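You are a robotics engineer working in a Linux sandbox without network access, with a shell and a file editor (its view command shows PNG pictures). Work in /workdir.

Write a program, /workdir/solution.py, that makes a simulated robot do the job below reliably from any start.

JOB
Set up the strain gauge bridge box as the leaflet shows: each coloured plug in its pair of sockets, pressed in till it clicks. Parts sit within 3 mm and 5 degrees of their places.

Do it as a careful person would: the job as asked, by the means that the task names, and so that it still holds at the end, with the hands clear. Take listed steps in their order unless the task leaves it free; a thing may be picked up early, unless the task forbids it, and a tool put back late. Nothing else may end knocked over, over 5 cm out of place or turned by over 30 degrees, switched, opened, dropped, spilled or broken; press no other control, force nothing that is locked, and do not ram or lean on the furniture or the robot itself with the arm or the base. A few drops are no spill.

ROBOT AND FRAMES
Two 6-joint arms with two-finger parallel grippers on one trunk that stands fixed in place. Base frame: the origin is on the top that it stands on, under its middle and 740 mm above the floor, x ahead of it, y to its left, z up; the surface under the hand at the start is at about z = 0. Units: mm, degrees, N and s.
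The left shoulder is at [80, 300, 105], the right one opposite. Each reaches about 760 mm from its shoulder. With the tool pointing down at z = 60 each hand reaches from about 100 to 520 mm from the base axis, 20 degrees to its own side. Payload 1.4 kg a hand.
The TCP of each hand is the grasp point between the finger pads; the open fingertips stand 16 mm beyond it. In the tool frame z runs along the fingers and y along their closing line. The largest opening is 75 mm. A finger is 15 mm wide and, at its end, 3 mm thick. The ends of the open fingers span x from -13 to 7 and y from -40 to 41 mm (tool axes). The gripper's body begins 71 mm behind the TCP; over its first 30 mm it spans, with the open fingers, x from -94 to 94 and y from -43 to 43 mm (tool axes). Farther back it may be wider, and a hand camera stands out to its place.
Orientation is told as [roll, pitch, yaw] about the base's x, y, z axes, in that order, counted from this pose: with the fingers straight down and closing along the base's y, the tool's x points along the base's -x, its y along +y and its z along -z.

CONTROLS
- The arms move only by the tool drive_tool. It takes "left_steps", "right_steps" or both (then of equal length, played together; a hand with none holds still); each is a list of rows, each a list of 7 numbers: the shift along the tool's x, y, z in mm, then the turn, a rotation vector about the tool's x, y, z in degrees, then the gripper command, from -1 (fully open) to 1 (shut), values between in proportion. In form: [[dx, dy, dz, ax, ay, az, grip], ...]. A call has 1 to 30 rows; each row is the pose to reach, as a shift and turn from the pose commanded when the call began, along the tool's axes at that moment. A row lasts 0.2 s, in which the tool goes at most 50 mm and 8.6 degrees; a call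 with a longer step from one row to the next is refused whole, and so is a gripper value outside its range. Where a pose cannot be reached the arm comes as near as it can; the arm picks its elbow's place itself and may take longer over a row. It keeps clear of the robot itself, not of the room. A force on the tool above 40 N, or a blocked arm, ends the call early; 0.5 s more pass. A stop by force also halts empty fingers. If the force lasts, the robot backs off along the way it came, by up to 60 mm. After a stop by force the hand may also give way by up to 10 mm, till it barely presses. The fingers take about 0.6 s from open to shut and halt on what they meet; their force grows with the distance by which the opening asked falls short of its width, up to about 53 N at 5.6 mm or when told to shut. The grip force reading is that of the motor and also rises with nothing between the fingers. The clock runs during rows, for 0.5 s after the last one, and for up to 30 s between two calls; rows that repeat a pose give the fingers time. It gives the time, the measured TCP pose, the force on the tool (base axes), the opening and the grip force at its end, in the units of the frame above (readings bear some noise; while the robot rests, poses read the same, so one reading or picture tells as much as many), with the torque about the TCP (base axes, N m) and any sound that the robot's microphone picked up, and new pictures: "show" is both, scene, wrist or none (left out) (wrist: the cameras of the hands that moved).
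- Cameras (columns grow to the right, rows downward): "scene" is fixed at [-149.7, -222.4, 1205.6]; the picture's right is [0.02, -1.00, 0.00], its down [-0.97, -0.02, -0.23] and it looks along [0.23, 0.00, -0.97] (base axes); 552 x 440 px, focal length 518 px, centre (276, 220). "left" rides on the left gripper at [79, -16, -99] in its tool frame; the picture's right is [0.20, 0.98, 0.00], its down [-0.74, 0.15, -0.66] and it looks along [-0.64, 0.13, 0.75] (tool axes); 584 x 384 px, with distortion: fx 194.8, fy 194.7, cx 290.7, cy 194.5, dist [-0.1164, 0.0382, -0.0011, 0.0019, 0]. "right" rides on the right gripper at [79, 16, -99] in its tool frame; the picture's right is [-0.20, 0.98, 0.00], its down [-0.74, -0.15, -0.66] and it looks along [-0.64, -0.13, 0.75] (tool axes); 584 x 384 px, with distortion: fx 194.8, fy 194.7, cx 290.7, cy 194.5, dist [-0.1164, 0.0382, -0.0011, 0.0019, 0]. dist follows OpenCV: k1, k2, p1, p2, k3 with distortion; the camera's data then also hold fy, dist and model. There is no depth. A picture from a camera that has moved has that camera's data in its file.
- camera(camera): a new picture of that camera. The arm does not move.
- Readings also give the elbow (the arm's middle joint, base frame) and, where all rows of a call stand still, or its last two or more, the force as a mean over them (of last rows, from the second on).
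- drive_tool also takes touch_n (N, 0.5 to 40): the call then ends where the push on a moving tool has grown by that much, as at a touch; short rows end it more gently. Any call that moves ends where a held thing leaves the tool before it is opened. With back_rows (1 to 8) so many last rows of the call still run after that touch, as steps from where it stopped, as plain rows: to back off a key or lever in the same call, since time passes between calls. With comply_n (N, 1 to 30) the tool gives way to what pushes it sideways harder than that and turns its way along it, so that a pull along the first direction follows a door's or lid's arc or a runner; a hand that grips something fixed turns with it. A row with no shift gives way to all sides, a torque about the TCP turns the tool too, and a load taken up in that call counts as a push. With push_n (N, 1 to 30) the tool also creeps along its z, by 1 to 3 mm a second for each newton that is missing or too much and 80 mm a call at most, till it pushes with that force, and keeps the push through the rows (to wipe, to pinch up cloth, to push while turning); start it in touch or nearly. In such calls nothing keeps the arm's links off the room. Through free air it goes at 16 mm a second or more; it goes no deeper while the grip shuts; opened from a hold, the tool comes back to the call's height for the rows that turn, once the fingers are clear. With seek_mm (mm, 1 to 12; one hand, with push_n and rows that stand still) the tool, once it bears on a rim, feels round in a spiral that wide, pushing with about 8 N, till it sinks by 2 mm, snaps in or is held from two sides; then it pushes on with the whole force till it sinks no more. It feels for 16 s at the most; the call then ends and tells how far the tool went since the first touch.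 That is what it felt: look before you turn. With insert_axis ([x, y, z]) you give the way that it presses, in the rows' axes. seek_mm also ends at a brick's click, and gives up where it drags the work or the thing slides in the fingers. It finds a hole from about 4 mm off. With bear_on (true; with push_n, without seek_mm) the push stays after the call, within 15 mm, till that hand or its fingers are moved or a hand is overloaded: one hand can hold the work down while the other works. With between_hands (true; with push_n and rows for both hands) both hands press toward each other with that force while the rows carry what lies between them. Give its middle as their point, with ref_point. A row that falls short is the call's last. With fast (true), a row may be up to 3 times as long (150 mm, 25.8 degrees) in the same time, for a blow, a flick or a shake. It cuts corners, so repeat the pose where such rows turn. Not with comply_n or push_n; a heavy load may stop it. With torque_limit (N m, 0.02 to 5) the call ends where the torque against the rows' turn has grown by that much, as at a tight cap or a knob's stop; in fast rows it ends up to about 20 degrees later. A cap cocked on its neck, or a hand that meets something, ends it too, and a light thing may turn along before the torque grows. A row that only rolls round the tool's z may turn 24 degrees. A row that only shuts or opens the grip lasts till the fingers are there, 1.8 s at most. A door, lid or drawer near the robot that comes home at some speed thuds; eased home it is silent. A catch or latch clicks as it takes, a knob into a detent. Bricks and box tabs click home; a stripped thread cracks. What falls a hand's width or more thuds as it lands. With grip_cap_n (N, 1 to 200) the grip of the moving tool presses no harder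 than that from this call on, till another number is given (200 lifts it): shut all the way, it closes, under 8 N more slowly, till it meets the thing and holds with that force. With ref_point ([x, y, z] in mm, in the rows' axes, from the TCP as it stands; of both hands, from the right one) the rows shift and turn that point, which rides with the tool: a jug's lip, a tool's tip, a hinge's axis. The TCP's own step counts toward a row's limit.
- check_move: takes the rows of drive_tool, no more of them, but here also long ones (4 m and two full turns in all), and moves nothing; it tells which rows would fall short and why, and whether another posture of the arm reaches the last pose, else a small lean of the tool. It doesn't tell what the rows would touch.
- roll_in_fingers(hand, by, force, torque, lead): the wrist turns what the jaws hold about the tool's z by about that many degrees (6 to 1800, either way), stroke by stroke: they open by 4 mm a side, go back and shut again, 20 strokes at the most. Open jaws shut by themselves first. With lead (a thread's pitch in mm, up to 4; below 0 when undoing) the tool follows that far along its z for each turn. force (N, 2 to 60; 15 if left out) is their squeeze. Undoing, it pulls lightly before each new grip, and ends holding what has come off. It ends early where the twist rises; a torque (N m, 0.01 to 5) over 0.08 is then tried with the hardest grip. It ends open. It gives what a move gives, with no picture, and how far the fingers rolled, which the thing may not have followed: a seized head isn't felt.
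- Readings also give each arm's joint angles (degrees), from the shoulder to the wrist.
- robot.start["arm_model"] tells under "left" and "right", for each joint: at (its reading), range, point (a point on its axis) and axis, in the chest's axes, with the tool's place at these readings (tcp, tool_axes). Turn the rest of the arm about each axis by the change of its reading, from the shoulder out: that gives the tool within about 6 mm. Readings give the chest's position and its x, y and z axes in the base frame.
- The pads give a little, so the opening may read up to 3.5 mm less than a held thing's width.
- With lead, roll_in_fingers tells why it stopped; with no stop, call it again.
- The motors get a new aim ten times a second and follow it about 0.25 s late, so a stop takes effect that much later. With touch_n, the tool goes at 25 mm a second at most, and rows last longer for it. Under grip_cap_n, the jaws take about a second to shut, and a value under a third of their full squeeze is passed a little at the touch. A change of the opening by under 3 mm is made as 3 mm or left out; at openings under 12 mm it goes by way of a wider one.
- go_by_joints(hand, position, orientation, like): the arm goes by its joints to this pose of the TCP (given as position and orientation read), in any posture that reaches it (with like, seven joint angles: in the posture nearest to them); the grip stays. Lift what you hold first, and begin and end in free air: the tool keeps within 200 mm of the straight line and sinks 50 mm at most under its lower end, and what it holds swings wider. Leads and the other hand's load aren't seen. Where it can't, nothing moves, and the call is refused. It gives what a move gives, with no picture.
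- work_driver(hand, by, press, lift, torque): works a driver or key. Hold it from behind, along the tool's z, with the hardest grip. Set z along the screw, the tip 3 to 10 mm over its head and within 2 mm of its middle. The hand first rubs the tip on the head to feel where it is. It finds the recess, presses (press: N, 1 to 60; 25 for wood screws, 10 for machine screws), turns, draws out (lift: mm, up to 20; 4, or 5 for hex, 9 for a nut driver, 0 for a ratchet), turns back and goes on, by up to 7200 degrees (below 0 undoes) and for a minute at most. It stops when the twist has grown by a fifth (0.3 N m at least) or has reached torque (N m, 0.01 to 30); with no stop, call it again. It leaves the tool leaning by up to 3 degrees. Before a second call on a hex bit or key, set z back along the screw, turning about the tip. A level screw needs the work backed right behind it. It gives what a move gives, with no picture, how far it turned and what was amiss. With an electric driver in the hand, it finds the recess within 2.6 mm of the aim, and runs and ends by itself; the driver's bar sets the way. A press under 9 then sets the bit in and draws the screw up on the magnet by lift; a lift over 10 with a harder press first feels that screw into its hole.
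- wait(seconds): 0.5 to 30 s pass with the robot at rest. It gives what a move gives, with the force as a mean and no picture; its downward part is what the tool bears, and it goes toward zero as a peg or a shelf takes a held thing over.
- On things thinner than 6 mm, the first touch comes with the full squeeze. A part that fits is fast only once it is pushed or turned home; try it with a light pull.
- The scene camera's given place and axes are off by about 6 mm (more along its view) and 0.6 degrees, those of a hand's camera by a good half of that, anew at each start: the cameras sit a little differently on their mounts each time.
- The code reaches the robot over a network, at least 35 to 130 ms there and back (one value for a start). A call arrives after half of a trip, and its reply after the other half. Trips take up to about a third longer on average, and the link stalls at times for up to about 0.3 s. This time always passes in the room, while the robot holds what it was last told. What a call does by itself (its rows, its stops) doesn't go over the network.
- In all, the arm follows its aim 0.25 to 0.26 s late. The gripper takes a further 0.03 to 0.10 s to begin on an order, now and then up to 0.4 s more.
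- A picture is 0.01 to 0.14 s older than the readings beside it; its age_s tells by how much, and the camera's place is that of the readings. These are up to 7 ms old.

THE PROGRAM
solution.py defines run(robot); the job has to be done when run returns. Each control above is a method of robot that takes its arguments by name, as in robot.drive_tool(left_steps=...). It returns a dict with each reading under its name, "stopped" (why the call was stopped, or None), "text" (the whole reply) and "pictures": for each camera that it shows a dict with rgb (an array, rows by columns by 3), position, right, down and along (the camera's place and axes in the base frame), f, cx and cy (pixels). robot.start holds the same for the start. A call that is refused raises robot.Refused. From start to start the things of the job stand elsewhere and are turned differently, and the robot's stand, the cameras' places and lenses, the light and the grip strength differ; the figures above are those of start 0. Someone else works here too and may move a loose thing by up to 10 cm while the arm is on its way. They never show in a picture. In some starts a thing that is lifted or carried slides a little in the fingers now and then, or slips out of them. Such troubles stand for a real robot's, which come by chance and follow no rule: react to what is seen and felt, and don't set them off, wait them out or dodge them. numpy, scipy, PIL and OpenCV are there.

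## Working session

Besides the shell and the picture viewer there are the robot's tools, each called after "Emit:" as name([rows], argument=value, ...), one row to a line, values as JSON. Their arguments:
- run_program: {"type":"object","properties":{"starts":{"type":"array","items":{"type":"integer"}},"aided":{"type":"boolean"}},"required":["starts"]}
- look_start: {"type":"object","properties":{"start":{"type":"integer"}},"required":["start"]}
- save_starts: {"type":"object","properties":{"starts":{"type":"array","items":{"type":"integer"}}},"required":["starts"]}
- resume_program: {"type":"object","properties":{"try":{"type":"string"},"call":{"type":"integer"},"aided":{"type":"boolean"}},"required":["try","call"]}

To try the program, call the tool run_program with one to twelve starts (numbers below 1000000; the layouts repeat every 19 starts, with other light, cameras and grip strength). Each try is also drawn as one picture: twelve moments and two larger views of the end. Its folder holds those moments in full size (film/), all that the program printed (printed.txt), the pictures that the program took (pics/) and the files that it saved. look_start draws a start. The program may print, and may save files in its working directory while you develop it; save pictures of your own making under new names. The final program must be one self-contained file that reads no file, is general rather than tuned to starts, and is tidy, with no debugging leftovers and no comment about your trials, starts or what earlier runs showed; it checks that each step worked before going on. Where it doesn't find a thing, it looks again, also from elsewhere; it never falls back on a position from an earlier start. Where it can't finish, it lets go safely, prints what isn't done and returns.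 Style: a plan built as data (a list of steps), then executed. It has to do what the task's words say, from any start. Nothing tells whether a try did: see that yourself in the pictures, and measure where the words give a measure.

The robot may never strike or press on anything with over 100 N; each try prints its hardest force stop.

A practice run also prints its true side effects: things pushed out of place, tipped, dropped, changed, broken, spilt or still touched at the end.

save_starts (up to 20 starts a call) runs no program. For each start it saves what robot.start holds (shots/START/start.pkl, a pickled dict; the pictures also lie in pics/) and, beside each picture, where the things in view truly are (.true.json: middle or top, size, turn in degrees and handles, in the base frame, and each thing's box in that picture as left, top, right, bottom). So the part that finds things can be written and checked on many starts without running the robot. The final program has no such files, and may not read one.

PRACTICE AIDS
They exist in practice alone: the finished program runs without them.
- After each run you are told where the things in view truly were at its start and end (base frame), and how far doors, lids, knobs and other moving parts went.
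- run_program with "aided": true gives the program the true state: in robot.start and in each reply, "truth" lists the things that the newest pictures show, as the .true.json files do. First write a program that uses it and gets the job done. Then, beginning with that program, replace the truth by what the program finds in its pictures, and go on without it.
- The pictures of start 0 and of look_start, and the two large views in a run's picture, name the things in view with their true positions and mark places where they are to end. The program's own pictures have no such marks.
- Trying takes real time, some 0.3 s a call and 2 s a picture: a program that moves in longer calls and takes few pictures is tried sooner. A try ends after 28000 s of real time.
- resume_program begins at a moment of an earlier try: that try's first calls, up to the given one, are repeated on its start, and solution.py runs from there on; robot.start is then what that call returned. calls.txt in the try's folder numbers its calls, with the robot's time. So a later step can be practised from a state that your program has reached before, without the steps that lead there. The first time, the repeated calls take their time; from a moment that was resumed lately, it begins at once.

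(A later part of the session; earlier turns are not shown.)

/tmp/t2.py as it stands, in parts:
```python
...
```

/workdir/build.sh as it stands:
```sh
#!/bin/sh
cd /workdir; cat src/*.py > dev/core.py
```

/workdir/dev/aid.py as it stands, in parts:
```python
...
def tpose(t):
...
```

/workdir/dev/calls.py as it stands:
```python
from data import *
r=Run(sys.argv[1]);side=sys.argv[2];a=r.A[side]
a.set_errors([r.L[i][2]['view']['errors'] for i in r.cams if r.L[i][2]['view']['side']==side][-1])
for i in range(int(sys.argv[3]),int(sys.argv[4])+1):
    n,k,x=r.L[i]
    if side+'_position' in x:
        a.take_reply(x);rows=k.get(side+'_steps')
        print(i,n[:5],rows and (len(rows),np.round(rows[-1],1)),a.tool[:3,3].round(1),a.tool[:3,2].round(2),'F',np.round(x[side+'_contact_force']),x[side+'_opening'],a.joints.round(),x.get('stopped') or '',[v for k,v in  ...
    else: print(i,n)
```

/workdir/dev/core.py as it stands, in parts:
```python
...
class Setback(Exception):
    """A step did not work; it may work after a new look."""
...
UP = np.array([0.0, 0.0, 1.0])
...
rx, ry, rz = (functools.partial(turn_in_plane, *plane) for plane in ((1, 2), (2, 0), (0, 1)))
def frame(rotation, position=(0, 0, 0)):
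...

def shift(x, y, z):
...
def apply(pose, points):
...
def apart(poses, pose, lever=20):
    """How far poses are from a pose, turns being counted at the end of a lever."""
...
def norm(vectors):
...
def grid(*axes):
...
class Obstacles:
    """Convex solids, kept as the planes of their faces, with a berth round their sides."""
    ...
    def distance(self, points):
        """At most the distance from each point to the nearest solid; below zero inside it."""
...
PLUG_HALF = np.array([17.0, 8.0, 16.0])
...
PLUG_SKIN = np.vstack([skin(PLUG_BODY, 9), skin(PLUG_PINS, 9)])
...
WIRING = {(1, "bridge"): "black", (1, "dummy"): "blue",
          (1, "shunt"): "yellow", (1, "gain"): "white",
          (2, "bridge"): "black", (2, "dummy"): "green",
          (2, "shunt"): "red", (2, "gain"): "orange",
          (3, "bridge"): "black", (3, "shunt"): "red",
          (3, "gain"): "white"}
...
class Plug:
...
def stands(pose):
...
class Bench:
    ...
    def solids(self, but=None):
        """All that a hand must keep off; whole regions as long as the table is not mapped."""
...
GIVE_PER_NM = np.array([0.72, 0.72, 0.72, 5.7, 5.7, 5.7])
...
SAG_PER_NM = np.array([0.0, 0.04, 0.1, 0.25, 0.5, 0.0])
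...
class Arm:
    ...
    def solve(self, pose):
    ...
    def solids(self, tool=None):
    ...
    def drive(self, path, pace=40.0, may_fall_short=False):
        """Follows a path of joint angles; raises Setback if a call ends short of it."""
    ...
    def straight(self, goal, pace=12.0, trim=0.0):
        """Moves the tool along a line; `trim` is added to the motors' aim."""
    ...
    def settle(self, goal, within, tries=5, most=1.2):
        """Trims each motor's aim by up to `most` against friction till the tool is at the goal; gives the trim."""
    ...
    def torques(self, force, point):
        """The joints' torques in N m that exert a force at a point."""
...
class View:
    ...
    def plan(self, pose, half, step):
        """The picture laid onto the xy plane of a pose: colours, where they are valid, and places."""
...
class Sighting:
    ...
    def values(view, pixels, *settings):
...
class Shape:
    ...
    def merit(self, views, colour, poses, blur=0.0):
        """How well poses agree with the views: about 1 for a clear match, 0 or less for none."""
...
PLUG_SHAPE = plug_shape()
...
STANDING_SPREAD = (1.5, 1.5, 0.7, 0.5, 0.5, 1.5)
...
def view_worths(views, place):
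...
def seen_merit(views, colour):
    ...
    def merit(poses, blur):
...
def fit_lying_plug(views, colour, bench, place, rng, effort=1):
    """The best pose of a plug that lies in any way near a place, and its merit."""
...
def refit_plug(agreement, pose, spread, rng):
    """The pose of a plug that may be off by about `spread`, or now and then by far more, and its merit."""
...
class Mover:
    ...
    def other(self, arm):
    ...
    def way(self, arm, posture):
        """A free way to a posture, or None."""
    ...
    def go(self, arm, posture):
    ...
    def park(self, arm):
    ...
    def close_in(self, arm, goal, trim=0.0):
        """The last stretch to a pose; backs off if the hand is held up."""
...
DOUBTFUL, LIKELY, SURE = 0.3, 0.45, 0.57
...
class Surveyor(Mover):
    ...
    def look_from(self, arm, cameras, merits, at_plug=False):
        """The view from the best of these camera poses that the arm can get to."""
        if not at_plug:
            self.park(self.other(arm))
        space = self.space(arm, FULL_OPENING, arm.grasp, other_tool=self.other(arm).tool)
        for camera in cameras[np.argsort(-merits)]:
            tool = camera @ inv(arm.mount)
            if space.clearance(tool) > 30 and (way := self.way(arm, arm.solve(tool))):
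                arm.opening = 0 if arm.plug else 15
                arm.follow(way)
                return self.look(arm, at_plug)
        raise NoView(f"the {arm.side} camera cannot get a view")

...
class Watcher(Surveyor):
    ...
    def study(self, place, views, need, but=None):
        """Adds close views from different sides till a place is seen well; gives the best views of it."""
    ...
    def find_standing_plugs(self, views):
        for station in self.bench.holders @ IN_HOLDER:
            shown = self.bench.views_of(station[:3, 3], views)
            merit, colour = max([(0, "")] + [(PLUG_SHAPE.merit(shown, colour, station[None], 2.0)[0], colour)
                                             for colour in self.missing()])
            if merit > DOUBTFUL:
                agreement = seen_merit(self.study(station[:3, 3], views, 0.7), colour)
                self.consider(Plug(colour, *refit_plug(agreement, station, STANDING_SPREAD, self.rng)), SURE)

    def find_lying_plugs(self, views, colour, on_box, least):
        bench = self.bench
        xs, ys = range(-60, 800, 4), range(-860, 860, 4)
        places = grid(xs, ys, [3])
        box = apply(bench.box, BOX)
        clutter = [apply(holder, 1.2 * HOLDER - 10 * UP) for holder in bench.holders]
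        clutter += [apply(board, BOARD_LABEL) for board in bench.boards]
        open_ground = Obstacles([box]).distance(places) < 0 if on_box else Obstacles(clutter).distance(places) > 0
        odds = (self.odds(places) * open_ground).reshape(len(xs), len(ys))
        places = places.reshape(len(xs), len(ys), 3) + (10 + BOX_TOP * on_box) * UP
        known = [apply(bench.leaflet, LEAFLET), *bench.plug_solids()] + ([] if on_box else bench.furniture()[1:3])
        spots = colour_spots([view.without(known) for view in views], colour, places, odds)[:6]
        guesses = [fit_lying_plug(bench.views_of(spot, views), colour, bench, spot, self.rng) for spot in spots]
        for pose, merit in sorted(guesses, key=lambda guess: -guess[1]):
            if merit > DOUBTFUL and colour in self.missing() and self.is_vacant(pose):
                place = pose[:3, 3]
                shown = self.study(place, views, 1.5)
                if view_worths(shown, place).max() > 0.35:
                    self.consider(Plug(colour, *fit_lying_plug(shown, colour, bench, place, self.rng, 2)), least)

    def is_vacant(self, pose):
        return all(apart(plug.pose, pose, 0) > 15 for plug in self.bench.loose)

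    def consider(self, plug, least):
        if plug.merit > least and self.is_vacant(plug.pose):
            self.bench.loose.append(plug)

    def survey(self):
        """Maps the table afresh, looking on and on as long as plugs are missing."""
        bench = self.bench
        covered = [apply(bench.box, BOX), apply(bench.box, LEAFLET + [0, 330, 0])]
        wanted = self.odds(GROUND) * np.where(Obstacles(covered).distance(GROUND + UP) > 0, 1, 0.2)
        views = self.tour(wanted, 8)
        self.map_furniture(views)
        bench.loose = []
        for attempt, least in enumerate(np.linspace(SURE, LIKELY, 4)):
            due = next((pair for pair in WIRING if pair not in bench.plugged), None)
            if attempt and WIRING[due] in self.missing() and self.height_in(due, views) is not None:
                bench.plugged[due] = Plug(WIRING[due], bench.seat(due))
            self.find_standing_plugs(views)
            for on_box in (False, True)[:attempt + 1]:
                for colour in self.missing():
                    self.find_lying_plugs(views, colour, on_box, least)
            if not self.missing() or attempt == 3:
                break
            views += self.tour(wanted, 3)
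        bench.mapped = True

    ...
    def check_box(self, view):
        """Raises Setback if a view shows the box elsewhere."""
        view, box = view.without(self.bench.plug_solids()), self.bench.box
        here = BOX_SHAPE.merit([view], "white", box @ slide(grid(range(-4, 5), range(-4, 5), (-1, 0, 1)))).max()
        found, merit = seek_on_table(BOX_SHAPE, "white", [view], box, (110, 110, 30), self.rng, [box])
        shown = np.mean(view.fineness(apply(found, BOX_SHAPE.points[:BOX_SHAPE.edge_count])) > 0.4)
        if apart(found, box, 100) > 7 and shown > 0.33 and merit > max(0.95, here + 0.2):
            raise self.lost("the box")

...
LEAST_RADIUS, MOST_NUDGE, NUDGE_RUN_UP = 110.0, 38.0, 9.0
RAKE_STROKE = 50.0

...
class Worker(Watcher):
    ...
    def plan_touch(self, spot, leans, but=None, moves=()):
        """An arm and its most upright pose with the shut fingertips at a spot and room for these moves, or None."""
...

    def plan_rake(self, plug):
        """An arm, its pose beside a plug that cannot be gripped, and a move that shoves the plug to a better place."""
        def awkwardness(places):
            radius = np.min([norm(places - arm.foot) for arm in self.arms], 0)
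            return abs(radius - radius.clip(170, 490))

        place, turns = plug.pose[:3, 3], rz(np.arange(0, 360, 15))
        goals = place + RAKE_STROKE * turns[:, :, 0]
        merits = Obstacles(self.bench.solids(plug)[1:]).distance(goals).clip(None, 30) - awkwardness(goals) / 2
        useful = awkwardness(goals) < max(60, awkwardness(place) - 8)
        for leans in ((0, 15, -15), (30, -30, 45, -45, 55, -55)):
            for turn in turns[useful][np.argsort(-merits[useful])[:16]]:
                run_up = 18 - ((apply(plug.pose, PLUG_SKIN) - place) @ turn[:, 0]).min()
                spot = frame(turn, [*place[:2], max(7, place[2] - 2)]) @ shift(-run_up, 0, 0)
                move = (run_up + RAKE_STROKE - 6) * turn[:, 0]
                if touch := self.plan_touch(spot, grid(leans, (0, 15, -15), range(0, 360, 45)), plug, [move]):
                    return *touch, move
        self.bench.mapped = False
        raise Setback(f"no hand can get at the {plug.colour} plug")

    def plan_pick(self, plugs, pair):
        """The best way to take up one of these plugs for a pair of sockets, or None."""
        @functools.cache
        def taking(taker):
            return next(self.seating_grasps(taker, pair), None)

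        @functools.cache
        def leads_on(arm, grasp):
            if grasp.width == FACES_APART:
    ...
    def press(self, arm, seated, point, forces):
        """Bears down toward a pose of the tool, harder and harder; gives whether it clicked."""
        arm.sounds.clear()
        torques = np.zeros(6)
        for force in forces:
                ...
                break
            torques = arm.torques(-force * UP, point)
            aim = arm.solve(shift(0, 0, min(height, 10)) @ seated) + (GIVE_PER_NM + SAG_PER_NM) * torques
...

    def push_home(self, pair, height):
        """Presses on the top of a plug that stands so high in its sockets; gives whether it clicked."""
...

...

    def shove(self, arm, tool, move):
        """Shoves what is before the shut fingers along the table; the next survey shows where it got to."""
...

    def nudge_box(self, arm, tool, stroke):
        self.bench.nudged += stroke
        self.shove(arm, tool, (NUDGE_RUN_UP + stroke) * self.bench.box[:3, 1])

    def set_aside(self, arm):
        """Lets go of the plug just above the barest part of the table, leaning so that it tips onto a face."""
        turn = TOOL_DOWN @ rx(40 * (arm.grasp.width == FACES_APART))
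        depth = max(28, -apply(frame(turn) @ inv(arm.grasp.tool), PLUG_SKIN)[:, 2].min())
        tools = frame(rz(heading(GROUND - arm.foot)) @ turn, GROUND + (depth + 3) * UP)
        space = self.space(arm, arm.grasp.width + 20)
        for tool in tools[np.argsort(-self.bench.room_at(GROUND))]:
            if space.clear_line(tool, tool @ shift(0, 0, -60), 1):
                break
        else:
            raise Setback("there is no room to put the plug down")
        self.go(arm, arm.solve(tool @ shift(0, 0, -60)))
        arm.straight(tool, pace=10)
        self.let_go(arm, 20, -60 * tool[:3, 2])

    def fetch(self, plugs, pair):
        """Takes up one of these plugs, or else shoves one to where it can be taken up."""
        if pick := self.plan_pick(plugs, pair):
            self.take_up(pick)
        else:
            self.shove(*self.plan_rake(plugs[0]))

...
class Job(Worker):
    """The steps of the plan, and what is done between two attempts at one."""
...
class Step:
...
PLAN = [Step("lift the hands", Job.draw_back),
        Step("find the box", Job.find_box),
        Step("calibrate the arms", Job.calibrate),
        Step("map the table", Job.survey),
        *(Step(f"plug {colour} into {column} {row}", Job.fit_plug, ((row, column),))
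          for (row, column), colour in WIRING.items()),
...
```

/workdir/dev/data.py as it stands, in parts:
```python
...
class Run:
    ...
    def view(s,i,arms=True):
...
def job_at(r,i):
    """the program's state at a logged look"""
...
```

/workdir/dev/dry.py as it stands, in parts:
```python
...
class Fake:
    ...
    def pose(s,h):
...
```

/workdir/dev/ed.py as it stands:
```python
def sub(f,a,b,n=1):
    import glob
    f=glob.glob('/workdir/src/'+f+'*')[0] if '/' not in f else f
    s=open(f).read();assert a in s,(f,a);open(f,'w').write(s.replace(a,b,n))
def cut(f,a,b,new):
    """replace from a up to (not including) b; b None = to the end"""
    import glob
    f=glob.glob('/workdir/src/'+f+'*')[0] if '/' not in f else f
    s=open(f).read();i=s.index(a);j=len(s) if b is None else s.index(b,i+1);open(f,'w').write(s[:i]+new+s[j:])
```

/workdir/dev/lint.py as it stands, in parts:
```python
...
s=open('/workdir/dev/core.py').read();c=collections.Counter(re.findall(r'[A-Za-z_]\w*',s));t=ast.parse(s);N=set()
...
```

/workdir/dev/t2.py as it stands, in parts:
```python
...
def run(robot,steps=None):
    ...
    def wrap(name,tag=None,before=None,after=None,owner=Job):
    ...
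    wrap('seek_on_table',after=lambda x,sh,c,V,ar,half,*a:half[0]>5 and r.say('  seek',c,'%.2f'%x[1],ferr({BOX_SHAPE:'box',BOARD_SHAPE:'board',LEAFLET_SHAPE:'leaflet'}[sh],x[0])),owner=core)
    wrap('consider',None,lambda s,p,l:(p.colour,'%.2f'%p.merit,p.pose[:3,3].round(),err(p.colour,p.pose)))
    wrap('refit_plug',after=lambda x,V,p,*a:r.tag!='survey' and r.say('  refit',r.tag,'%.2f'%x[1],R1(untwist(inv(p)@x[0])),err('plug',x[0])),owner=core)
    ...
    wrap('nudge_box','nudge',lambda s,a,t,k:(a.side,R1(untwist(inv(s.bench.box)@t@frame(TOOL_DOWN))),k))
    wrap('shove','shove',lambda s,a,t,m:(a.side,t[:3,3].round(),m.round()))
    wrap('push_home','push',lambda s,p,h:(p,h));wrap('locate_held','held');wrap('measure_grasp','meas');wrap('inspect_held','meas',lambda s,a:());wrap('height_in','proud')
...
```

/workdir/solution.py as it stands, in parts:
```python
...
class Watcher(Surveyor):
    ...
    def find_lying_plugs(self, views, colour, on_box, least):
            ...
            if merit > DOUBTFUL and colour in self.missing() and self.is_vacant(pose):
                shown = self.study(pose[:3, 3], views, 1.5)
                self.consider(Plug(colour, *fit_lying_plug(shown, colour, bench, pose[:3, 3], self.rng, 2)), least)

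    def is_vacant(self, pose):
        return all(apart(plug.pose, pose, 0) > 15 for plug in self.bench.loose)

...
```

```bash
cd /workdir && cat > /tmp/t.py <<'EOF'
from data import *
import os,pickle
from multiprocessing import Pool
C=sorted(set(WIRING.values()))
def one(name):
    try:r=Run(name)
    except Exception:return []
    out=[]
    for k,i in enumerate(r.cams):
        x=r.L[i][2]
        if x['tag']!='meas' or x['view']['side'] not in x['note']['held'] or 'tc' not in x['view']:continue
        V=[r.view(n) for n in (i,r.cams[k-1])]
        for v in V:v.table_colour=v.x['view']['tc']
        c,p=x['note']['held'][V[0].side]
        p,_=refit_plug(seen_merit(V,c),p,(2,.7,2,.5,3,.5),np.random.default_rng(0))
        out.append((name,i,c,{k:float(PLUG_SHAPE.merit(V,k,p[None])[0]) for k in C}))
    return out
names=sorted(os.path.basename(os.path.dirname(f)) for f in glob.glob('runs/0*/trace.txt') if int(os.path.basename(os.path.dirname(f))[:3])>=23)
with Pool(2) as P: O=sum(P.map(one,names,1),[])
M=sorted(((m[t]-max((v,c) for c,v in m.items() if c!=t)[0],m[t],t,max((v,c) for c,v in m.items() if c!=t)[1],n,i) for n,i,t,m in O))
print(len(M))
for x in M[:10]: print('%.2f %.2f'%x[:2],*x[2:])
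EOF
timeout 560 ./py /tmp/t.py 2>&1 | tail -40
```

```text
336
-0.10 0.33 white black 025_start49 383
-0.09 0.35 white black 029_start100 706
-0.08 0.38 white black 032_start120 693
-0.08 0.42 white black 027_start66 509
-0.07 0.36 white black 024_start46 408
-0.06 0.30 white black 025_start49 778
-0.06 0.36 white black 024_start41 712
-0.05 0.34 white black 023_start1 859
-0.05 0.39 white black 025_start53 370
-0.05 0.43 white black 024_start40 911
```

```bash
cd /workdir && rm -rf /tmp/src_033 && cp -r src /tmp/src_033 && cat > /tmp/e.py <<'EOF'
from ed import *
cut('j_','    def consider(self, plug, least):','    def survey(','''    def consider(self, plug, views, least):
        """Notes a plug if it is new, shows well, and no other colour suits it distinctly better."""
        if plug.merit > least and self.is_vacant(plug.pose) and view_worths(views, plug.pose[:3, 3]).max() > 0.35:
            merits = {colour: PLUG_SHAPE.merit(views, colour, plug.pose[None])[0] for colour in WIRING.values()}
            if merits[plug.colour] > max(merits.values()) - 0.12:
                self.bench.loose.append(plug)

''')
cut('j_','''                place = pose[:3, 3]
                shown = self.study(place, views, 1.5)''','    def is_vacant','''                shown = self.study(pose[:3, 3], views, 1.5)
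                plug = Plug(colour, *fit_lying_plug(shown, colour, bench, pose[:3, 3], self.rng, 2))
                self.consider(plug, shown, least)

''')
cut('j_','''                agreement = seen_merit(self.study(station''','    def find_lying_plugs','''                shown = self.study(station[:3, 3], views, 0.7)
                plug = Plug(colour, *refit_plug(seen_merit(shown, colour), station, STANDING_SPREAD, self.rng))
                self.consider(plug, shown, SURE)

''')
cut('k_','    def plan_rake(self, plug):','    def plan_pick(','''    def plan_drag(self, plug):
        """An arm, its pose on top of a plug that cannot be gripped, and a move that draws it to a better place."""
        place, moves = plug.pose[:3, 3], DRAG_STROKE * rz(np.arange(0, 360, 20))[:, :, 0]
        room = Obstacles(self.bench.solids(plug)[1:]).distance(place + moves)
        radius = np.min([norm(place + moves - arm.foot) for arm in self.arms], 0)
        merits = np.minimum(room, 30) - abs(radius - radius.clip(170, 490)) / 2
        top = place + (PLUG_HALF / abs(plug.pose[2, :3]).clip(0.01)).min() * UP
        leans = grid(range(-54, 55, 18), range(-54, 55, 18), range(0, 360, 45))
        for move in moves[np.argsort(-merits)[:10]]:
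            if touch := self.plan_touch(shift(*top), leans, plug, [move]):
                return *touch, move
        self.bench.mapped = False
        raise Setback(f"no hand can get at the {plug.colour} plug")

''')
sub('k_','RAKE_STROKE = 50.0','DRAG_STROKE, DRAG_FORCE = 55.0, 8.0')
cut('k_','    def shove(self, arm, tool, move):','    def set_aside','''    def nudge_box(self, arm, tool, stroke):
        """Slides the box away from the robot; the next survey shows where it got to."""
        clear, goal = shift(0, 0, 22) @ tool, shift(*(NUDGE_RUN_UP + stroke) * self.bench.box[:3, 1]) @ tool
        self.bench.nudged += stroke
        self.poise(arm, clear)
        self.close_in(arm, tool, arm.settle(clear, 1.5))
        arm.straight(goal, pace=4)
        arm.settle(goal, 4, tries=6, most=15)
        arm.drive([arm.solve(tool)], pace=8)
        self.park(arm)
        self.bench.mapped = False

    def drag(self, arm, tool, move):
        """Draws a plug along under the fingertips; the next survey shows where it got to."""
        self.poise(arm, shift(0, 0, 22) @ tool)
        arm.straight(tool, pace=5)
        bearing = (GIVE_PER_NM + SAG_PER_NM) * arm.torques(-DRAG_FORCE * UP, apply(tool, 16 * UP))
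        arm.drive([arm.command + bearing], pace=6)
        arm.straight(shift(*move) @ tool, pace=5, trim=bearing)
        arm.drive([arm.joints], pace=10)
        self.park(arm)
        self.bench.mapped = False

''')
sub('k_','''        self.park(self.other(arm))
        arm.opening = 0
        self.go(arm, arm.solve(clear))
        arm.straight(near)''','''        self.poise(arm, clear)
        arm.straight(near)''')
sub('k_','''    def push_home(self''','''    def poise(self, arm, tool):
        """Brings a shut hand to a pose, with the other arm out of the way."""
        self.park(self.other(arm))
        arm.opening = 0
        self.go(arm, arm.solve(tool))

    def push_home(self''')
sub('k_','or else shoves one to where','or else drags one to where')
sub('k_','self.shove(*self.plan_rake(plugs[0]))','self.drag(*self.plan_drag(plugs[0]))')
sub('/workdir/dev/t2.py',"lambda s,p,l:(p.colour","lambda s,p,V,l:(p.colour")
sub('/workdir/dev/t2.py',"wrap('shove','shove',lambda s,a,t,m:(a.side,t[:3,3].round(),m.round()))","wrap('drag','shove',lambda s,a,t,m:(a.side,t[:3,3].round(),t[:3,2].round(2),m.round()))")
EOF
PYTHONPATH=dev python3 /tmp/e.py; cat > dev/t5.py <<'EOF'
"""Drags every lying plug once."""
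import t2
from aid import *
def run(robot):
    def drag_all(s):
        for p in sorted([p for p in s.bench.loose if not stands(p.pose)],key=lambda p:-abs(min(norm(p.pose[:3,3]-a.foot) for a in s.arms)-370))[:5]:
            try:
                s.bench.mapped=True;plan=s.plan_drag(p);s.drag(*plan);s.bench.mapped=True
                at=p.pose[:3,3]+plan[2];V=s.study(at,[],0.5,p)
                T=[t for x in s.arms[0].robot.L[-1:] for t in x[2].get('truth',[]) if p.colour in t['name']]
                t=min(T,key=lambda t:norm(t['centre']-at));q=tpose(t)
                core.print('DRAGGED',p.colour,p.pose[:3,3].round(),plan[2].round(),(q-p.pose)[:3,3].round(),t['tilt']);p.pose=q
            except (Setback,ValueError) as e: core.print('FAIL',e)
    Job.drag_all=drag_all
    core.PLAN=core.PLAN[:4]+[Step('drag',drag_all)]+core.PLAN[-1:]
    t2.run(robot)
EOF
./build.sh; python3 dev/lint.py; awk 'length>120' dev/core.py; printf "import sys;sys.path.insert(0,'/workdir/dev')\nfrom t5 import run\n" > solution.py
```

```text
['run']
```

Emit:
run_program(starts=[153,60], aided=true)

```text
start 153: the program ran to its end; ended at 367 s after 162 calls; force stops 0; side effects: none; picture: runs/034_start153/film.png
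truly, at the start (base frame, mm): bridge box middle [361.0, -203.0, 24.0], turned -53.0 degrees; black link plug middle [253.0, -24.0, 31.0], turned -45.0 degrees; blue dummy plug middle [549.0, -320.0, 31.0], turned -45.0 degrees; yellow shunt plug middle [178.0, 66.0, 13.0], turned -140.0 degrees; white gain plug middle [245.0, 143.0, 10.0], turned 30.0 degrees; black link plug middle [672.0, -280.0, 12.0], turned 105.0 degrees; green dummy plug middle [358.0, -7.0, 8.0], turned -5.0 degrees; red shunt plug middle [661.0, -463.0, 8.0], turned -39.0 degrees; orange gain plug middle [202.0, 27.0, 31.0], turned -45.0 degrees; black link plug middle [397.0, -39.0, 8.0], turned -33.0 degrees; red shunt plug middle [600.0, -371.0, 31.0], turned -45.0 degrees; white gain plug middle [493.0, -443.0, 11.0], turned 61.0 degrees; resistor board middle [573.0, -346.0, 11.0], turned -45.0 degrees; leaflet middle [578.0, 11.0, 133.0], turned -40.0 degrees; plug board middle [226.0, 0.0, 11.0], turned -45.0 degrees
truly, at the end (base frame, mm): bridge box middle [361.0, -203.0, 24.0], turned -53.0 degrees; black link plug middle [253.0, -24.0, 31.0], turned -45.0 degrees; blue dummy plug middle [547.0, -319.0, 31.0], turned -45.0 degrees; yellow shunt plug middle [172.0, 60.0, 13.0], turned -141.0 degrees; white gain plug middle [239.0, 147.0, 10.0], turned 31.0 degrees; black link plug middle [664.0, -255.0, 17.0], turned 25.0 degrees; green dummy plug middle [358.0, -7.0, 8.0], turned -5.0 degrees; red shunt plug middle [619.0, -459.0, 8.0], turned -38.0 degrees; orange gain plug middle [202.0, 27.0, 31.0], turned -45.0 degrees; black link plug middle [397.0, -39.0, 8.0], turned -33.0 degrees; red shunt plug middle [599.0, -370.0, 31.0], turned -45.0 degrees; white gain plug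 middle [488.0, -441.0, 8.0], turned 55.0 degrees; plug board middle [226.0, 0.0, 11.0], turned -45.0 degrees; resistor board middle [572.0, -346.0, 11.0], turned -45.0 degrees

start 60: the program ran to its end; ended at 339 s after 159 calls; force stops 0; side effects: none; picture: runs/034_start60/film.png
truly, at the start (base frame, mm): bridge box middle [285.0, -255.0, 24.0], turned -90.0 degrees; black link plug middle [317.0, -45.0, 31.0], turned -89.0 degrees; blue dummy plug middle [312.0, -464.0, 31.0], turned -90.0 degrees; yellow shunt plug middle [149.0, -109.0, 8.0], turned -16.0 degrees; white gain plug middle [86.0, -140.0, 8.0], turned -93.0 degrees; black link plug middle [158.0, -486.0, 8.0], turned -165.0 degrees; green dummy plug middle [124.0, -3.0, 8.0], turned 88.0 degrees; red shunt plug middle [172.0, -321.0, 8.0], turned 6.0 degrees; orange gain plug middle [315.0, 27.0, 31.0], turned -89.0 degrees; black link plug middle [409.0, -164.0, 8.0], turned 122.0 degrees; red shunt plug middle [312.0, -536.0, 31.0], turned -90.0 degrees; white gain plug middle [341.0, -455.0, 14.0], turned -4.0 degrees; leaflet middle [570.0, -229.0, 133.0], turned -91.0 degrees; resistor board middle [310.0, -500.0, 11.0], turned -90.0 degrees; plug board middle [314.0, -9.0, 11.0], turned -89.0 degrees
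truly, at the end (base frame, mm): bridge box middle [285.0, -255.0, 24.0], turned -90.0 degrees; black link plug middle [317.0, -45.0, 31.0], turned -89.0 degrees; blue dummy plug middle [312.0, -464.0, 31.0], turned -90.0 degrees; yellow shunt plug middle [161.0, -88.0, 8.0], turned -15.0 degrees; white gain plug middle [57.0, -121.0, 8.0], turned -92.0 degrees; black link plug middle [136.0, -511.0, 8.0], turned -166.0 degrees; green dummy plug middle [144.0, 27.0, 8.0], turned 88.0 degrees; red shunt plug middle [170.0, -354.0, 8.0], turned 6.0 degrees; orange gain plug middle [315.0, 27.0, 31.0], turned -89.0 degrees; black link plug middle [409.0, -164.0, 8.0], turned 122.0 degrees; red shunt plug middle [312.0, -536.0, 31.0], turned -90.0 degrees; white gain plug middle [341.0, -455.0, 14.0], turned -4.0 degrees; resistor board middle [310.0, -500.0, 11.0], turned -90.0 degrees; plug board middle [314.0, -9.0, 11.0], turned -89.0 degrees; leaflet middle [570.0, -229.0, 133.0], turned -91.0 degrees
```

```bash
cd /workdir && cp dev/solution_030.py solution.py; grep -h -E "drag|DRAG|FAIL|Error" runs/034_start*/trace.txt | cut -c1-140
```

```text
[114 257s] drag right [ 648. -468.   29.] [ 0.59  0.   -0.81] [-55.   0.   0.]
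[122 278s] PRINT DRAGGED red [ 658. -468.    8.] [-55.   0.   0.] [-43.   4.   0.] 90
[122 278s] drag right [ 669. -279.   32.] [ 0.59  0.   -0.81] [-27.  48.   0.]
[130 297s] PRINT DRAGGED black [ 679. -279.   11.] [-27.  48.   0.] [-12.  17.   6.] 90
[130 297s] drag left [248. 137.  36.] [ 0.  0. -1.] [55.  0.  0.]
[140 322s] PRINT DRAGGED white [248. 137.  11.] [55.  0.  0.] [-5.  4.  0.] 78
[142 322s] drag left [174.  70.  36.] [ 0.  0. -1.] [-42.  35.   0.]
[152 343s] PRINT DRAGGED yellow [174.  70.  12.] [-42.  35.   0.] [-6. -5.  0.] 102
[152 343s] drag right [ 498. -446.   35.] [ 0.  0. -1.] [-42. -35.   0.]
[161 364s] PRINT DRAGGED white [ 498. -446.   11.] [-42. -35.   0.] [-4.  1. -3.] 90
[106 225s] drag right [ 173. -329.   32.] [ 0.  0. -1.] [ 10. -54.   0.]
[116 254s] PRINT DRAGGED red [ 173. -329.    8.] [ 10. -54.   0.] [ -2. -32.  -0.] 90
[117 254s] drag right [  78. -140.   32.] [ 0.  0. -1.] [-42.  35.   0.]
[125 273s] PRINT DRAGGED white [  78. -140.    8.] [-42.  35.   0.] [-28.  20.  -0.] 90
[125 273s] drag right [ 146. -117.   32.] [ 0.  0. -1.] [28. 48.  0.]
[134 296s] PRINT DRAGGED yellow [ 146. -117.    8.] [28. 48.  0.] [13. 22.  0.] 90
[134 296s] drag right [ 157. -480.   32.] [ 0.  0. -1.] [-28. -48.   0.]
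[143 314s] PRINT DRAGGED black [ 157. -480.    8.] [-28. -48.   0.] [-22. -24.  -0.] 90
[149 314s] drag left [130.  -4.  32.] [ 0.  0. -1.] [28. 48.  0.]
[158 335s] PRINT DRAGGED green [130.  -4.   8.] [28. 48.  0.] [21. 30. -0.] 90
```

```bash
cd /workdir && ./py dev/calls.py 034_start153 left 130 148 | cut -c1-150 | tail -20; ./py dev/calls.py 034_start153 right 152 158 | cut -c1-150 | tail
```

```text
130 camera
131 drive None [235.6 315.1 233.9] [ 0.54  0.08 -0.84] F [-1.  1. -1.] 15.1 [ -5. -35. 105.  75.  90.   0.]  
132 drive (19, array([ 115.5, -183. ,  141.8,   45.4,   12.9,  133.9,    1. ])) [249.1 138.7  59. ] [ 0.  0. -1.] F [ 1. -2.  2.] 0.0 [ 51.  -4. 123. 
133 drive (5, array([ 1. , -0.6, 22. ,  0. ,  0. , -0. ,  1. ])) [249.2 137.8  37.4] [ 0.  0. -1.] F [ 1. -0.  1.] 0.0 [ 51.  -2. 127.  54.  87. -84.]
134 drive (3, array([ -4.6, -10.1,  12.4,   2.7,  -1.8,  -0.2,   1. ])) [247.5 138.2  34.9] [-0.01  0.   -1.  ] F [-1.  0.  7.] 0.0 [ 51.  -2. 128.  5
135 drive (12, array([39. , 40.1, -3.3, -0.7, -0.2,  0. ,  1. ])) [287.8 142.4  21.8] [-0.07  0.02 -1.  ] F [-2.  1. -1.] 0.0 [ 42.   7. 121.  55.  86
136 drive (1, array([ 0.1, -5.6,  0.5,  1.3,  0.3, -0.1,  1. ])) [288.2 142.1  21.9] [-0.06  0.02 -1.  ] F [ 1. -1.  0.] 0.0 [ 42.   7. 121.  54.  86.
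137 drive (20, array([  75.5, -166. , -218.5,  -48.9,  -16.1, -133.1,    1. ])) [238.9 314.5 233.8] [ 0.55  0.08 -0.83] F [ 1. -1. -1.] 0.0 [ -4. -35.
138 drive None [238.9 314.5 233.8] [ 0.55  0.08 -0.83] F [ 1. -1. -1.] 0.0 [ -4. -35. 105.  75.  90.  -0.]  
139 drive None [238.9 314.5 233.8] [ 0.55  0.08 -0.83] F [ 1. -1. -1.] 0.0 [ -4. -35. 105.  75.  90.  -0.]  
140 camera
141 check_move
142 check_move
143 drive None [238.9 314.5 233.8] [ 0.55  0.08 -0.83] F [ 1. -1. -1.] 0.0 [ -4. -35. 105.  75.  90.  -0.]  
144 drive None [238.9 314.5 233.8] [ 0.55  0.08 -0.83] F [-0. -1. -1.] 0.0 [ -4. -35. 105.  75.  90.  -0.]  
145 drive (11, array([ 178.9, -242.2,   92.8,    4.2,   36.7,    4.7,    1. ])) [176.7  70.   58.8] [ 0.01 -0.   -1.  ] F [ 2. -2.  2.] 0.0 [ 55.   2.
146 drive (5, array([-0.4,  1.1, 22. , -0. ,  0. , -0. ,  1. ])) [177.   70.1  37.9] [ 0.01 -0.   -1.  ] F [ 2. -3.  1.] 0.0 [ 55.   4. 120.  54.  87.
147 drive (3, array([-2.2,  7.6, 12.2, -2.4, -0.7, -0. ,  1. ])) [176.7  70.8  34.9] [ 0.01  0.   -1.  ] F [ 1. -0.  8.] 0.0 [ 55.   4. 121.  54.  88.
148 drive (11, array([43. , 34.5, -0.8, -0.1,  0. , -0. ,  1. ])) [135.9 111.7  23.9] [ 0.02  0.03 -1.  ] F [ 2. -3.  2.] 0.0 [ 59.  -6. 134.  53.  89
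152 camera
153 drive None [ 222.7 -378.1  244.6] [ 0.55 -0.24 -0.8 ] F [0. 1. 2.] 15.1 [-25. -35. 105.  75.  90.  -1.]  
154 drive (17, array([-123.2,   55.3,  309.1,  -35.8,   23.9, -112.7,    1. ])) [ 494.9 -447.4   58. ] [ 0.  0. -1.] F [ 0. -0.  0.] 0.0 [ -13.   43. 
155 drive (5, array([-0.4, -0.4, 22. , -0. , -0. , -0. ,  1. ])) [ 496.9 -447.5   37.8] [ 0.01  0.   -1.  ] F [-8.  2. -2.] 0.0 [ -12.   43.   65.   7
156 drive (6, array([-9.7, 11.4, 29.4, -4.2, -3.2,  0. ,  1. ])) [ 496.  -446.9   33.7] [-0.    0.01 -1.  ] F [-6.  0.  8.] 0.0 [ -13.   44.   65.   7
157 drive (11, array([32.2, 43. ,  2.1,  0.2, -0.6, -0. ,  1. ])) [ 450.1 -470.8   16.8] [-0.03  0.05 -1.  ] F [-2.  1.  2.] 0.0 [ -18.   37.   80.   
158 drive (2, array([ -0.1,  -5.1, -10.6,   2.1,   0.7,   0. ,   1. ])) [ 449.7 -470.7   16.5] [-0.04  0.05 -1.  ] F [-7.  3. -2.] 0.0 [ -18.   37.   
```

```bash
cd /workdir && cat > /tmp/e.py <<'EOF'
from ed import *
cut('k_','    def plan_drag(self, plug):','    def plan_pick(','''    def plan_rake(self, plug):
        """An arm, its pose at a plug that cannot be gripped, a move to a better place, and a force to bear down with.

        A plug that lies flat is drawn along under the fingertips; any other is shoved from the side.
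        """
        place, ways = plug.pose[:3, 3], rz(np.arange(0, 360, 20))[:, :, 0]
        goals, flat = place + RAKE_STROKE * ways, abs(plug.pose[2, 1]) > 0.993
        room = Obstacles(self.bench.solids(plug)[1:]).distance(goals)
        radius = np.min([norm(goals - arm.foot) for arm in self.arms], 0)
        merits = np.minimum(room, 30) - abs(radius - radius.clip(170, 490)) / 2
        leans = grid(range(-54, 55, 18), range(-54, 55, 18), range(0, 360, 45))
        for way in ways[np.argsort(-merits)[:12]]:
            run_up = 0 if flat else 18 - ((apply(plug.pose, PLUG_SKIN) - place) @ way).min()
            spot, move = place - run_up * way + flat * PLUG_HALF[1] * UP, (run_up + RAKE_STROKE) * way
            if touch := self.plan_touch(shift(*spot), leans, plug, [move]):
                return *touch, move, flat * RAKE_FORCE
        self.bench.mapped = False
        raise Setback(f"no hand can get at the {plug.colour} plug")

''')
sub('k_','DRAG_STROKE, DRAG_FORCE = 55.0, 8.0','RAKE_STROKE, RAKE_FORCE = 55.0, 8.0')
sub('k_','''    def drag(self, arm, tool, move):
        """Draws a plug along under the fingertips; the next survey shows where it got to."""''','''    def rake(self, arm, tool, move, force):
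        """Slides a plug along with the fingertips; the next survey shows where it got to."""''')
sub('k_','-DRAG_FORCE * UP','-force * UP')
sub('k_','or else drags one to where','or else rakes one to where')
sub('k_','self.drag(*self.plan_drag(plugs[0]))','self.rake(*self.plan_rake(plugs[0]))')
sub('/workdir/dev/t2.py',"wrap('drag','shove',lambda s,a,t,m:(a.side,t[:3,3].round(),t[:3,2].round(2),m.round()))","wrap('rake','shove',lambda s,a,t,m,f:(a.side,t[:3,3].round(),t[:3,2].round(2),m.round(),f))")
sub('/workdir/dev/t5.py',"plan=s.plan_drag(p);s.drag(*plan)","plan=s.plan_rake(p);s.rake(*plan)")
EOF
PYTHONPATH=dev python3 /tmp/e.py; cat > /tmp/t.py <<'EOF'
from data import *
import time
r=Run('032_start115')
j=job_at(r,563);pl=j.bench.loose[0];P=pl.pose.copy();j.bench.mapped=True
for ang in (-10,-35):
  for rad in (650,680,700,720,740):
    d=rz(ang)[:2,0]*rad
    pl.pose=frame(rz(20)@rx(90),[*(j.arms[0].foot[:2]+d),8])
    t1=time.time()
    try:
        a,tool,m,f=j.plan_rake(pl);s=(a.side,tool[:3,2].round(2),m.round(),f)
    except Setback as e: s=None;j.bench.mapped=True
    print(ang,rad,s,round(time.time()-t1,1))
EOF
./py /tmp/t.py 2>&1 | tail -12; python3 dev/lint.py; awk 'length>120' dev/core.py; ./tr 033_start120 93 97;  ./tr 033_start120 298 302
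```

```text
-10 650 ('right', array([ 0.59,  0.  , -0.81]), array([-52., -19.,   0.]), np.float64(8.0)) 0.0
-10 680 ('right', array([ 0.59, -0.48, -0.65]), array([-55.,   0.,   0.]), np.float64(8.0)) 0.0
-10 700 ('right', array([ 0.59, -0.48, -0.65]), array([-55.,   0.,   0.]), np.float64(8.0)) 0.0
-10 720 ('right', array([ 0.81,  0.  , -0.59]), array([-55.,   0.,   0.]), np.float64(8.0)) 0.0
-10 740 None 0.1
-35 650 ('right', array([ 0.59, -0.25, -0.77]), array([-42.,  35.,   0.]), np.float64(8.0)) 0.0
-35 680 ('right', array([ 0.59, -0.48, -0.65]), array([-42.,  35.,   0.]), np.float64(8.0)) 0.0
-35 700 ('right', array([ 0.59, -0.48, -0.65]), array([-42.,  35.,   0.]), np.float64(8.0)) 0.0
-35 720 ('right', array([ 0.81, -0.18, -0.56]), array([-42.,  35.,   0.]), np.float64(8.0)) 0.0
-35 740 ('right', array([ 0.81, -0.35, -0.48]), array([-42.,  35.,   0.]), np.float64(8.0)) 0.0
['run']
[93 204s] consider white 0.83 [ 194. -316.   13.] err [ 0.5 -0.   0.7] tilt -1 yaw 1
[93 204s] surveyed 11 []
[93 204s] take_up black right 34.0 0.7 50.0 [ 406. -316.   11.]
[95 210s]   seek white 1.45 [ 9.1  0.7 -0.5]
[95 210s] PRINT plug black into bridge 1: the box is not where it was
[299 527s] take_up black right 34.0 0.7 50.0 [ 405. -316.   12.]
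[301 532s]   seek white 1.49 [ 9.   0.6 -0.6]
[301 532s] PRINT plug black into bridge 2: the box is not where it was
```

```bash
cd /workdir && for s in 110 112 116 118; do echo == $s; cut -c1-170 runs/030_start$s/printed.txt | head -8; grep -n -i -E "force|stop" runs/030_start$s/calls.txt | cut -c1-200 | head -4; done; sed -n 200,202p runs/030_start110/calls.txt | cut -c1-200
```

```text
== 110
plug white into gain 1: the white plug is not where it was
The bridge box is set up.
== 112
plug black into bridge 2: the black plug is not where it was
The bridge box is set up.
== 116
plug black into bridge 2: the black plug has moved
plug orange into gain 2: the orange plug has moved
plug red into shunt 3: the left arm stopped: row 3 (row 3: the arm would meet the robot's body; short by 6.0 mm and 0.0 degrees)
plug white into gain 3: the right arm stopped: row 1 (row 1: the arm would meet the robot's body; short by 8.0 mm and 1.0 degrees)
The bridge box is set up.
== 118
plug red into shunt 3: the red plug is not where it was
The bridge box is set up.
200 345.8 s drive_tool
201 345.8 s camera
202 350.7 s drive_tool
```

```bash
cd /workdir && cat > /tmp/e.py <<'EOF'
from ed import *
sub('j_','if apart(found, box, 100) > 7 and shown','if apart(found, box, 100) > 11 and shown')
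EOF
PYTHONPATH=dev python3 /tmp/e.py; ./build.sh; python3 dev/lint.py; awk 'length>120' dev/core.py; cat src/a_geometry.py | head -60; printf "import sys;sys.path.insert(0,'/workdir/dev')\nfrom t5 import run\n" > solution.py
```

```text
['run']
"""Sets up the strain gauge bridge box as its leaflet shows.

The arms first calibrate themselves on the printed sockets of the box and map
the table with their hand cameras. Each plug is then brought to its sockets,
passing from hand to hand where the grip has to change, and is pressed in till
it clicks.

Units are mm, degrees and N. Poses are 4 x 4 matrices in a frame close to the
robot's base frame, in which the table is z = 0.
"""
import copy
import functools
import itertools
import math
import re
from collections import Counter
from collections.abc import Callable
from dataclasses import dataclass

import cv2
import numpy as np
from numpy.linalg import inv
from scipy.optimize import least_squares
from scipy.sparse.csgraph import dijkstra
from scipy.spatial import ConvexHull
from scipy.spatial.transform import Rotation


class Setback(Exception):
    """A step did not work; it may work after a new look."""


class NoView(Setback):
    """No camera can get to where it would show a place."""


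# ---------------------------------------------------------------- geometry

UP = np.array([0.0, 0.0, 1.0])


def turn_in_plane(i, j, angle):
    """Rotations that turn axis i toward axis j, for one angle or an array of them."""
    c, s = np.cos(np.radians(angle)), np.sin(np.radians(angle))
    turn = np.zeros(np.shape(angle) + (3, 3))
    turn[..., i, i], turn[..., j, i], turn[..., i, j], turn[..., j, j] = c, s, -s, c
    turn[..., 3 - i - j, 3 - i - j] = 1
    return turn


rx, ry, rz = (functools.partial(turn_in_plane, *plane) for plane in ((1, 2), (2, 0), (0, 1)))


def frame(rotation, position=(0, 0, 0)):
    pose = np.zeros(np.shape(rotation)[:-2] + (4, 4))
    pose[..., :3, :3], pose[..., :3, 3], pose[..., 3, 3] = rotation, position, 1
    return pose


def shift(x, y, z):
```

Emit:
run_program(starts=[153], aided=true)

```text
start 153: the program ran to its end; ended at 402 s after 174 calls; force stops 0; side effects: none; picture: runs/035_start153/film.png
truly, at the start (base frame, mm): bridge box middle [361.0, -203.0, 24.0], turned -53.0 degrees; black link plug middle [253.0, -24.0, 31.0], turned -45.0 degrees; blue dummy plug middle [549.0, -320.0, 31.0], turned -45.0 degrees; yellow shunt plug middle [178.0, 66.0, 13.0], turned -140.0 degrees; white gain plug middle [245.0, 143.0, 10.0], turned 30.0 degrees; black link plug middle [672.0, -280.0, 12.0], turned 105.0 degrees; green dummy plug middle [358.0, -7.0, 8.0], turned -5.0 degrees; red shunt plug middle [661.0, -463.0, 8.0], turned -39.0 degrees; orange gain plug middle [202.0, 27.0, 31.0], turned -45.0 degrees; black link plug middle [397.0, -39.0, 8.0], turned -33.0 degrees; red shunt plug middle [600.0, -371.0, 31.0], turned -45.0 degrees; white gain plug middle [493.0, -443.0,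 11.0], turned 61.0 degrees; resistor board middle [573.0, -346.0, 11.0], turned -45.0 degrees; leaflet middle [578.0, 11.0, 133.0], turned -40.0 degrees; plug board middle [226.0, 0.0, 11.0], turned -45.0 degrees
truly, at the end (base frame, mm): bridge box middle [361.0, -203.0, 24.0], turned -53.0 degrees; black link plug middle [253.0, -24.0, 31.0], turned -45.0 degrees; blue dummy plug middle [548.0, -320.0, 31.0], turned -45.0 degrees; yellow shunt plug middle [119.0, 116.0, 8.0], turned -126.0 degrees; white gain plug middle [320.0, 139.0, 8.0], turned 0.0 degrees; black link plug middle [629.0, -239.0, 13.0], turned 146.0 degrees; green dummy plug middle [358.0, -7.0, 8.0], turned -5.0 degrees; red shunt plug middle [619.0, -459.0, 8.0], turned -38.0 degrees; orange gain plug middle [202.0, 27.0, 31.0], turned -45.0 degrees; black link plug middle [397.0, -39.0, 8.0], turned -33.0 degrees; red shunt plug middle [599.0, -370.0, 31.0], turned -45.0 degrees; white gain plug middle [452.0, -503.0, 8.0], turned 76.0 degrees; plug board middle [226.0, 0.0, 11.0], turned -45.0 degrees; resistor board middle [572.0, -346.0, 11.0], turned -45.0 degrees
```

```bash
cd /workdir && ./build.sh && cp dev/core.py solution.py && cp dev/core.py dev/solution_036.py && rm -rf /tmp/src_036 && cp -r src /tmp/src_036 && grep -n -E "open\(|import (os|sys|pickle)|truth" solution.py; df -h /workdir | tail -1
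```

```text
/dev/vda        252G   12G   70G  15% /
```

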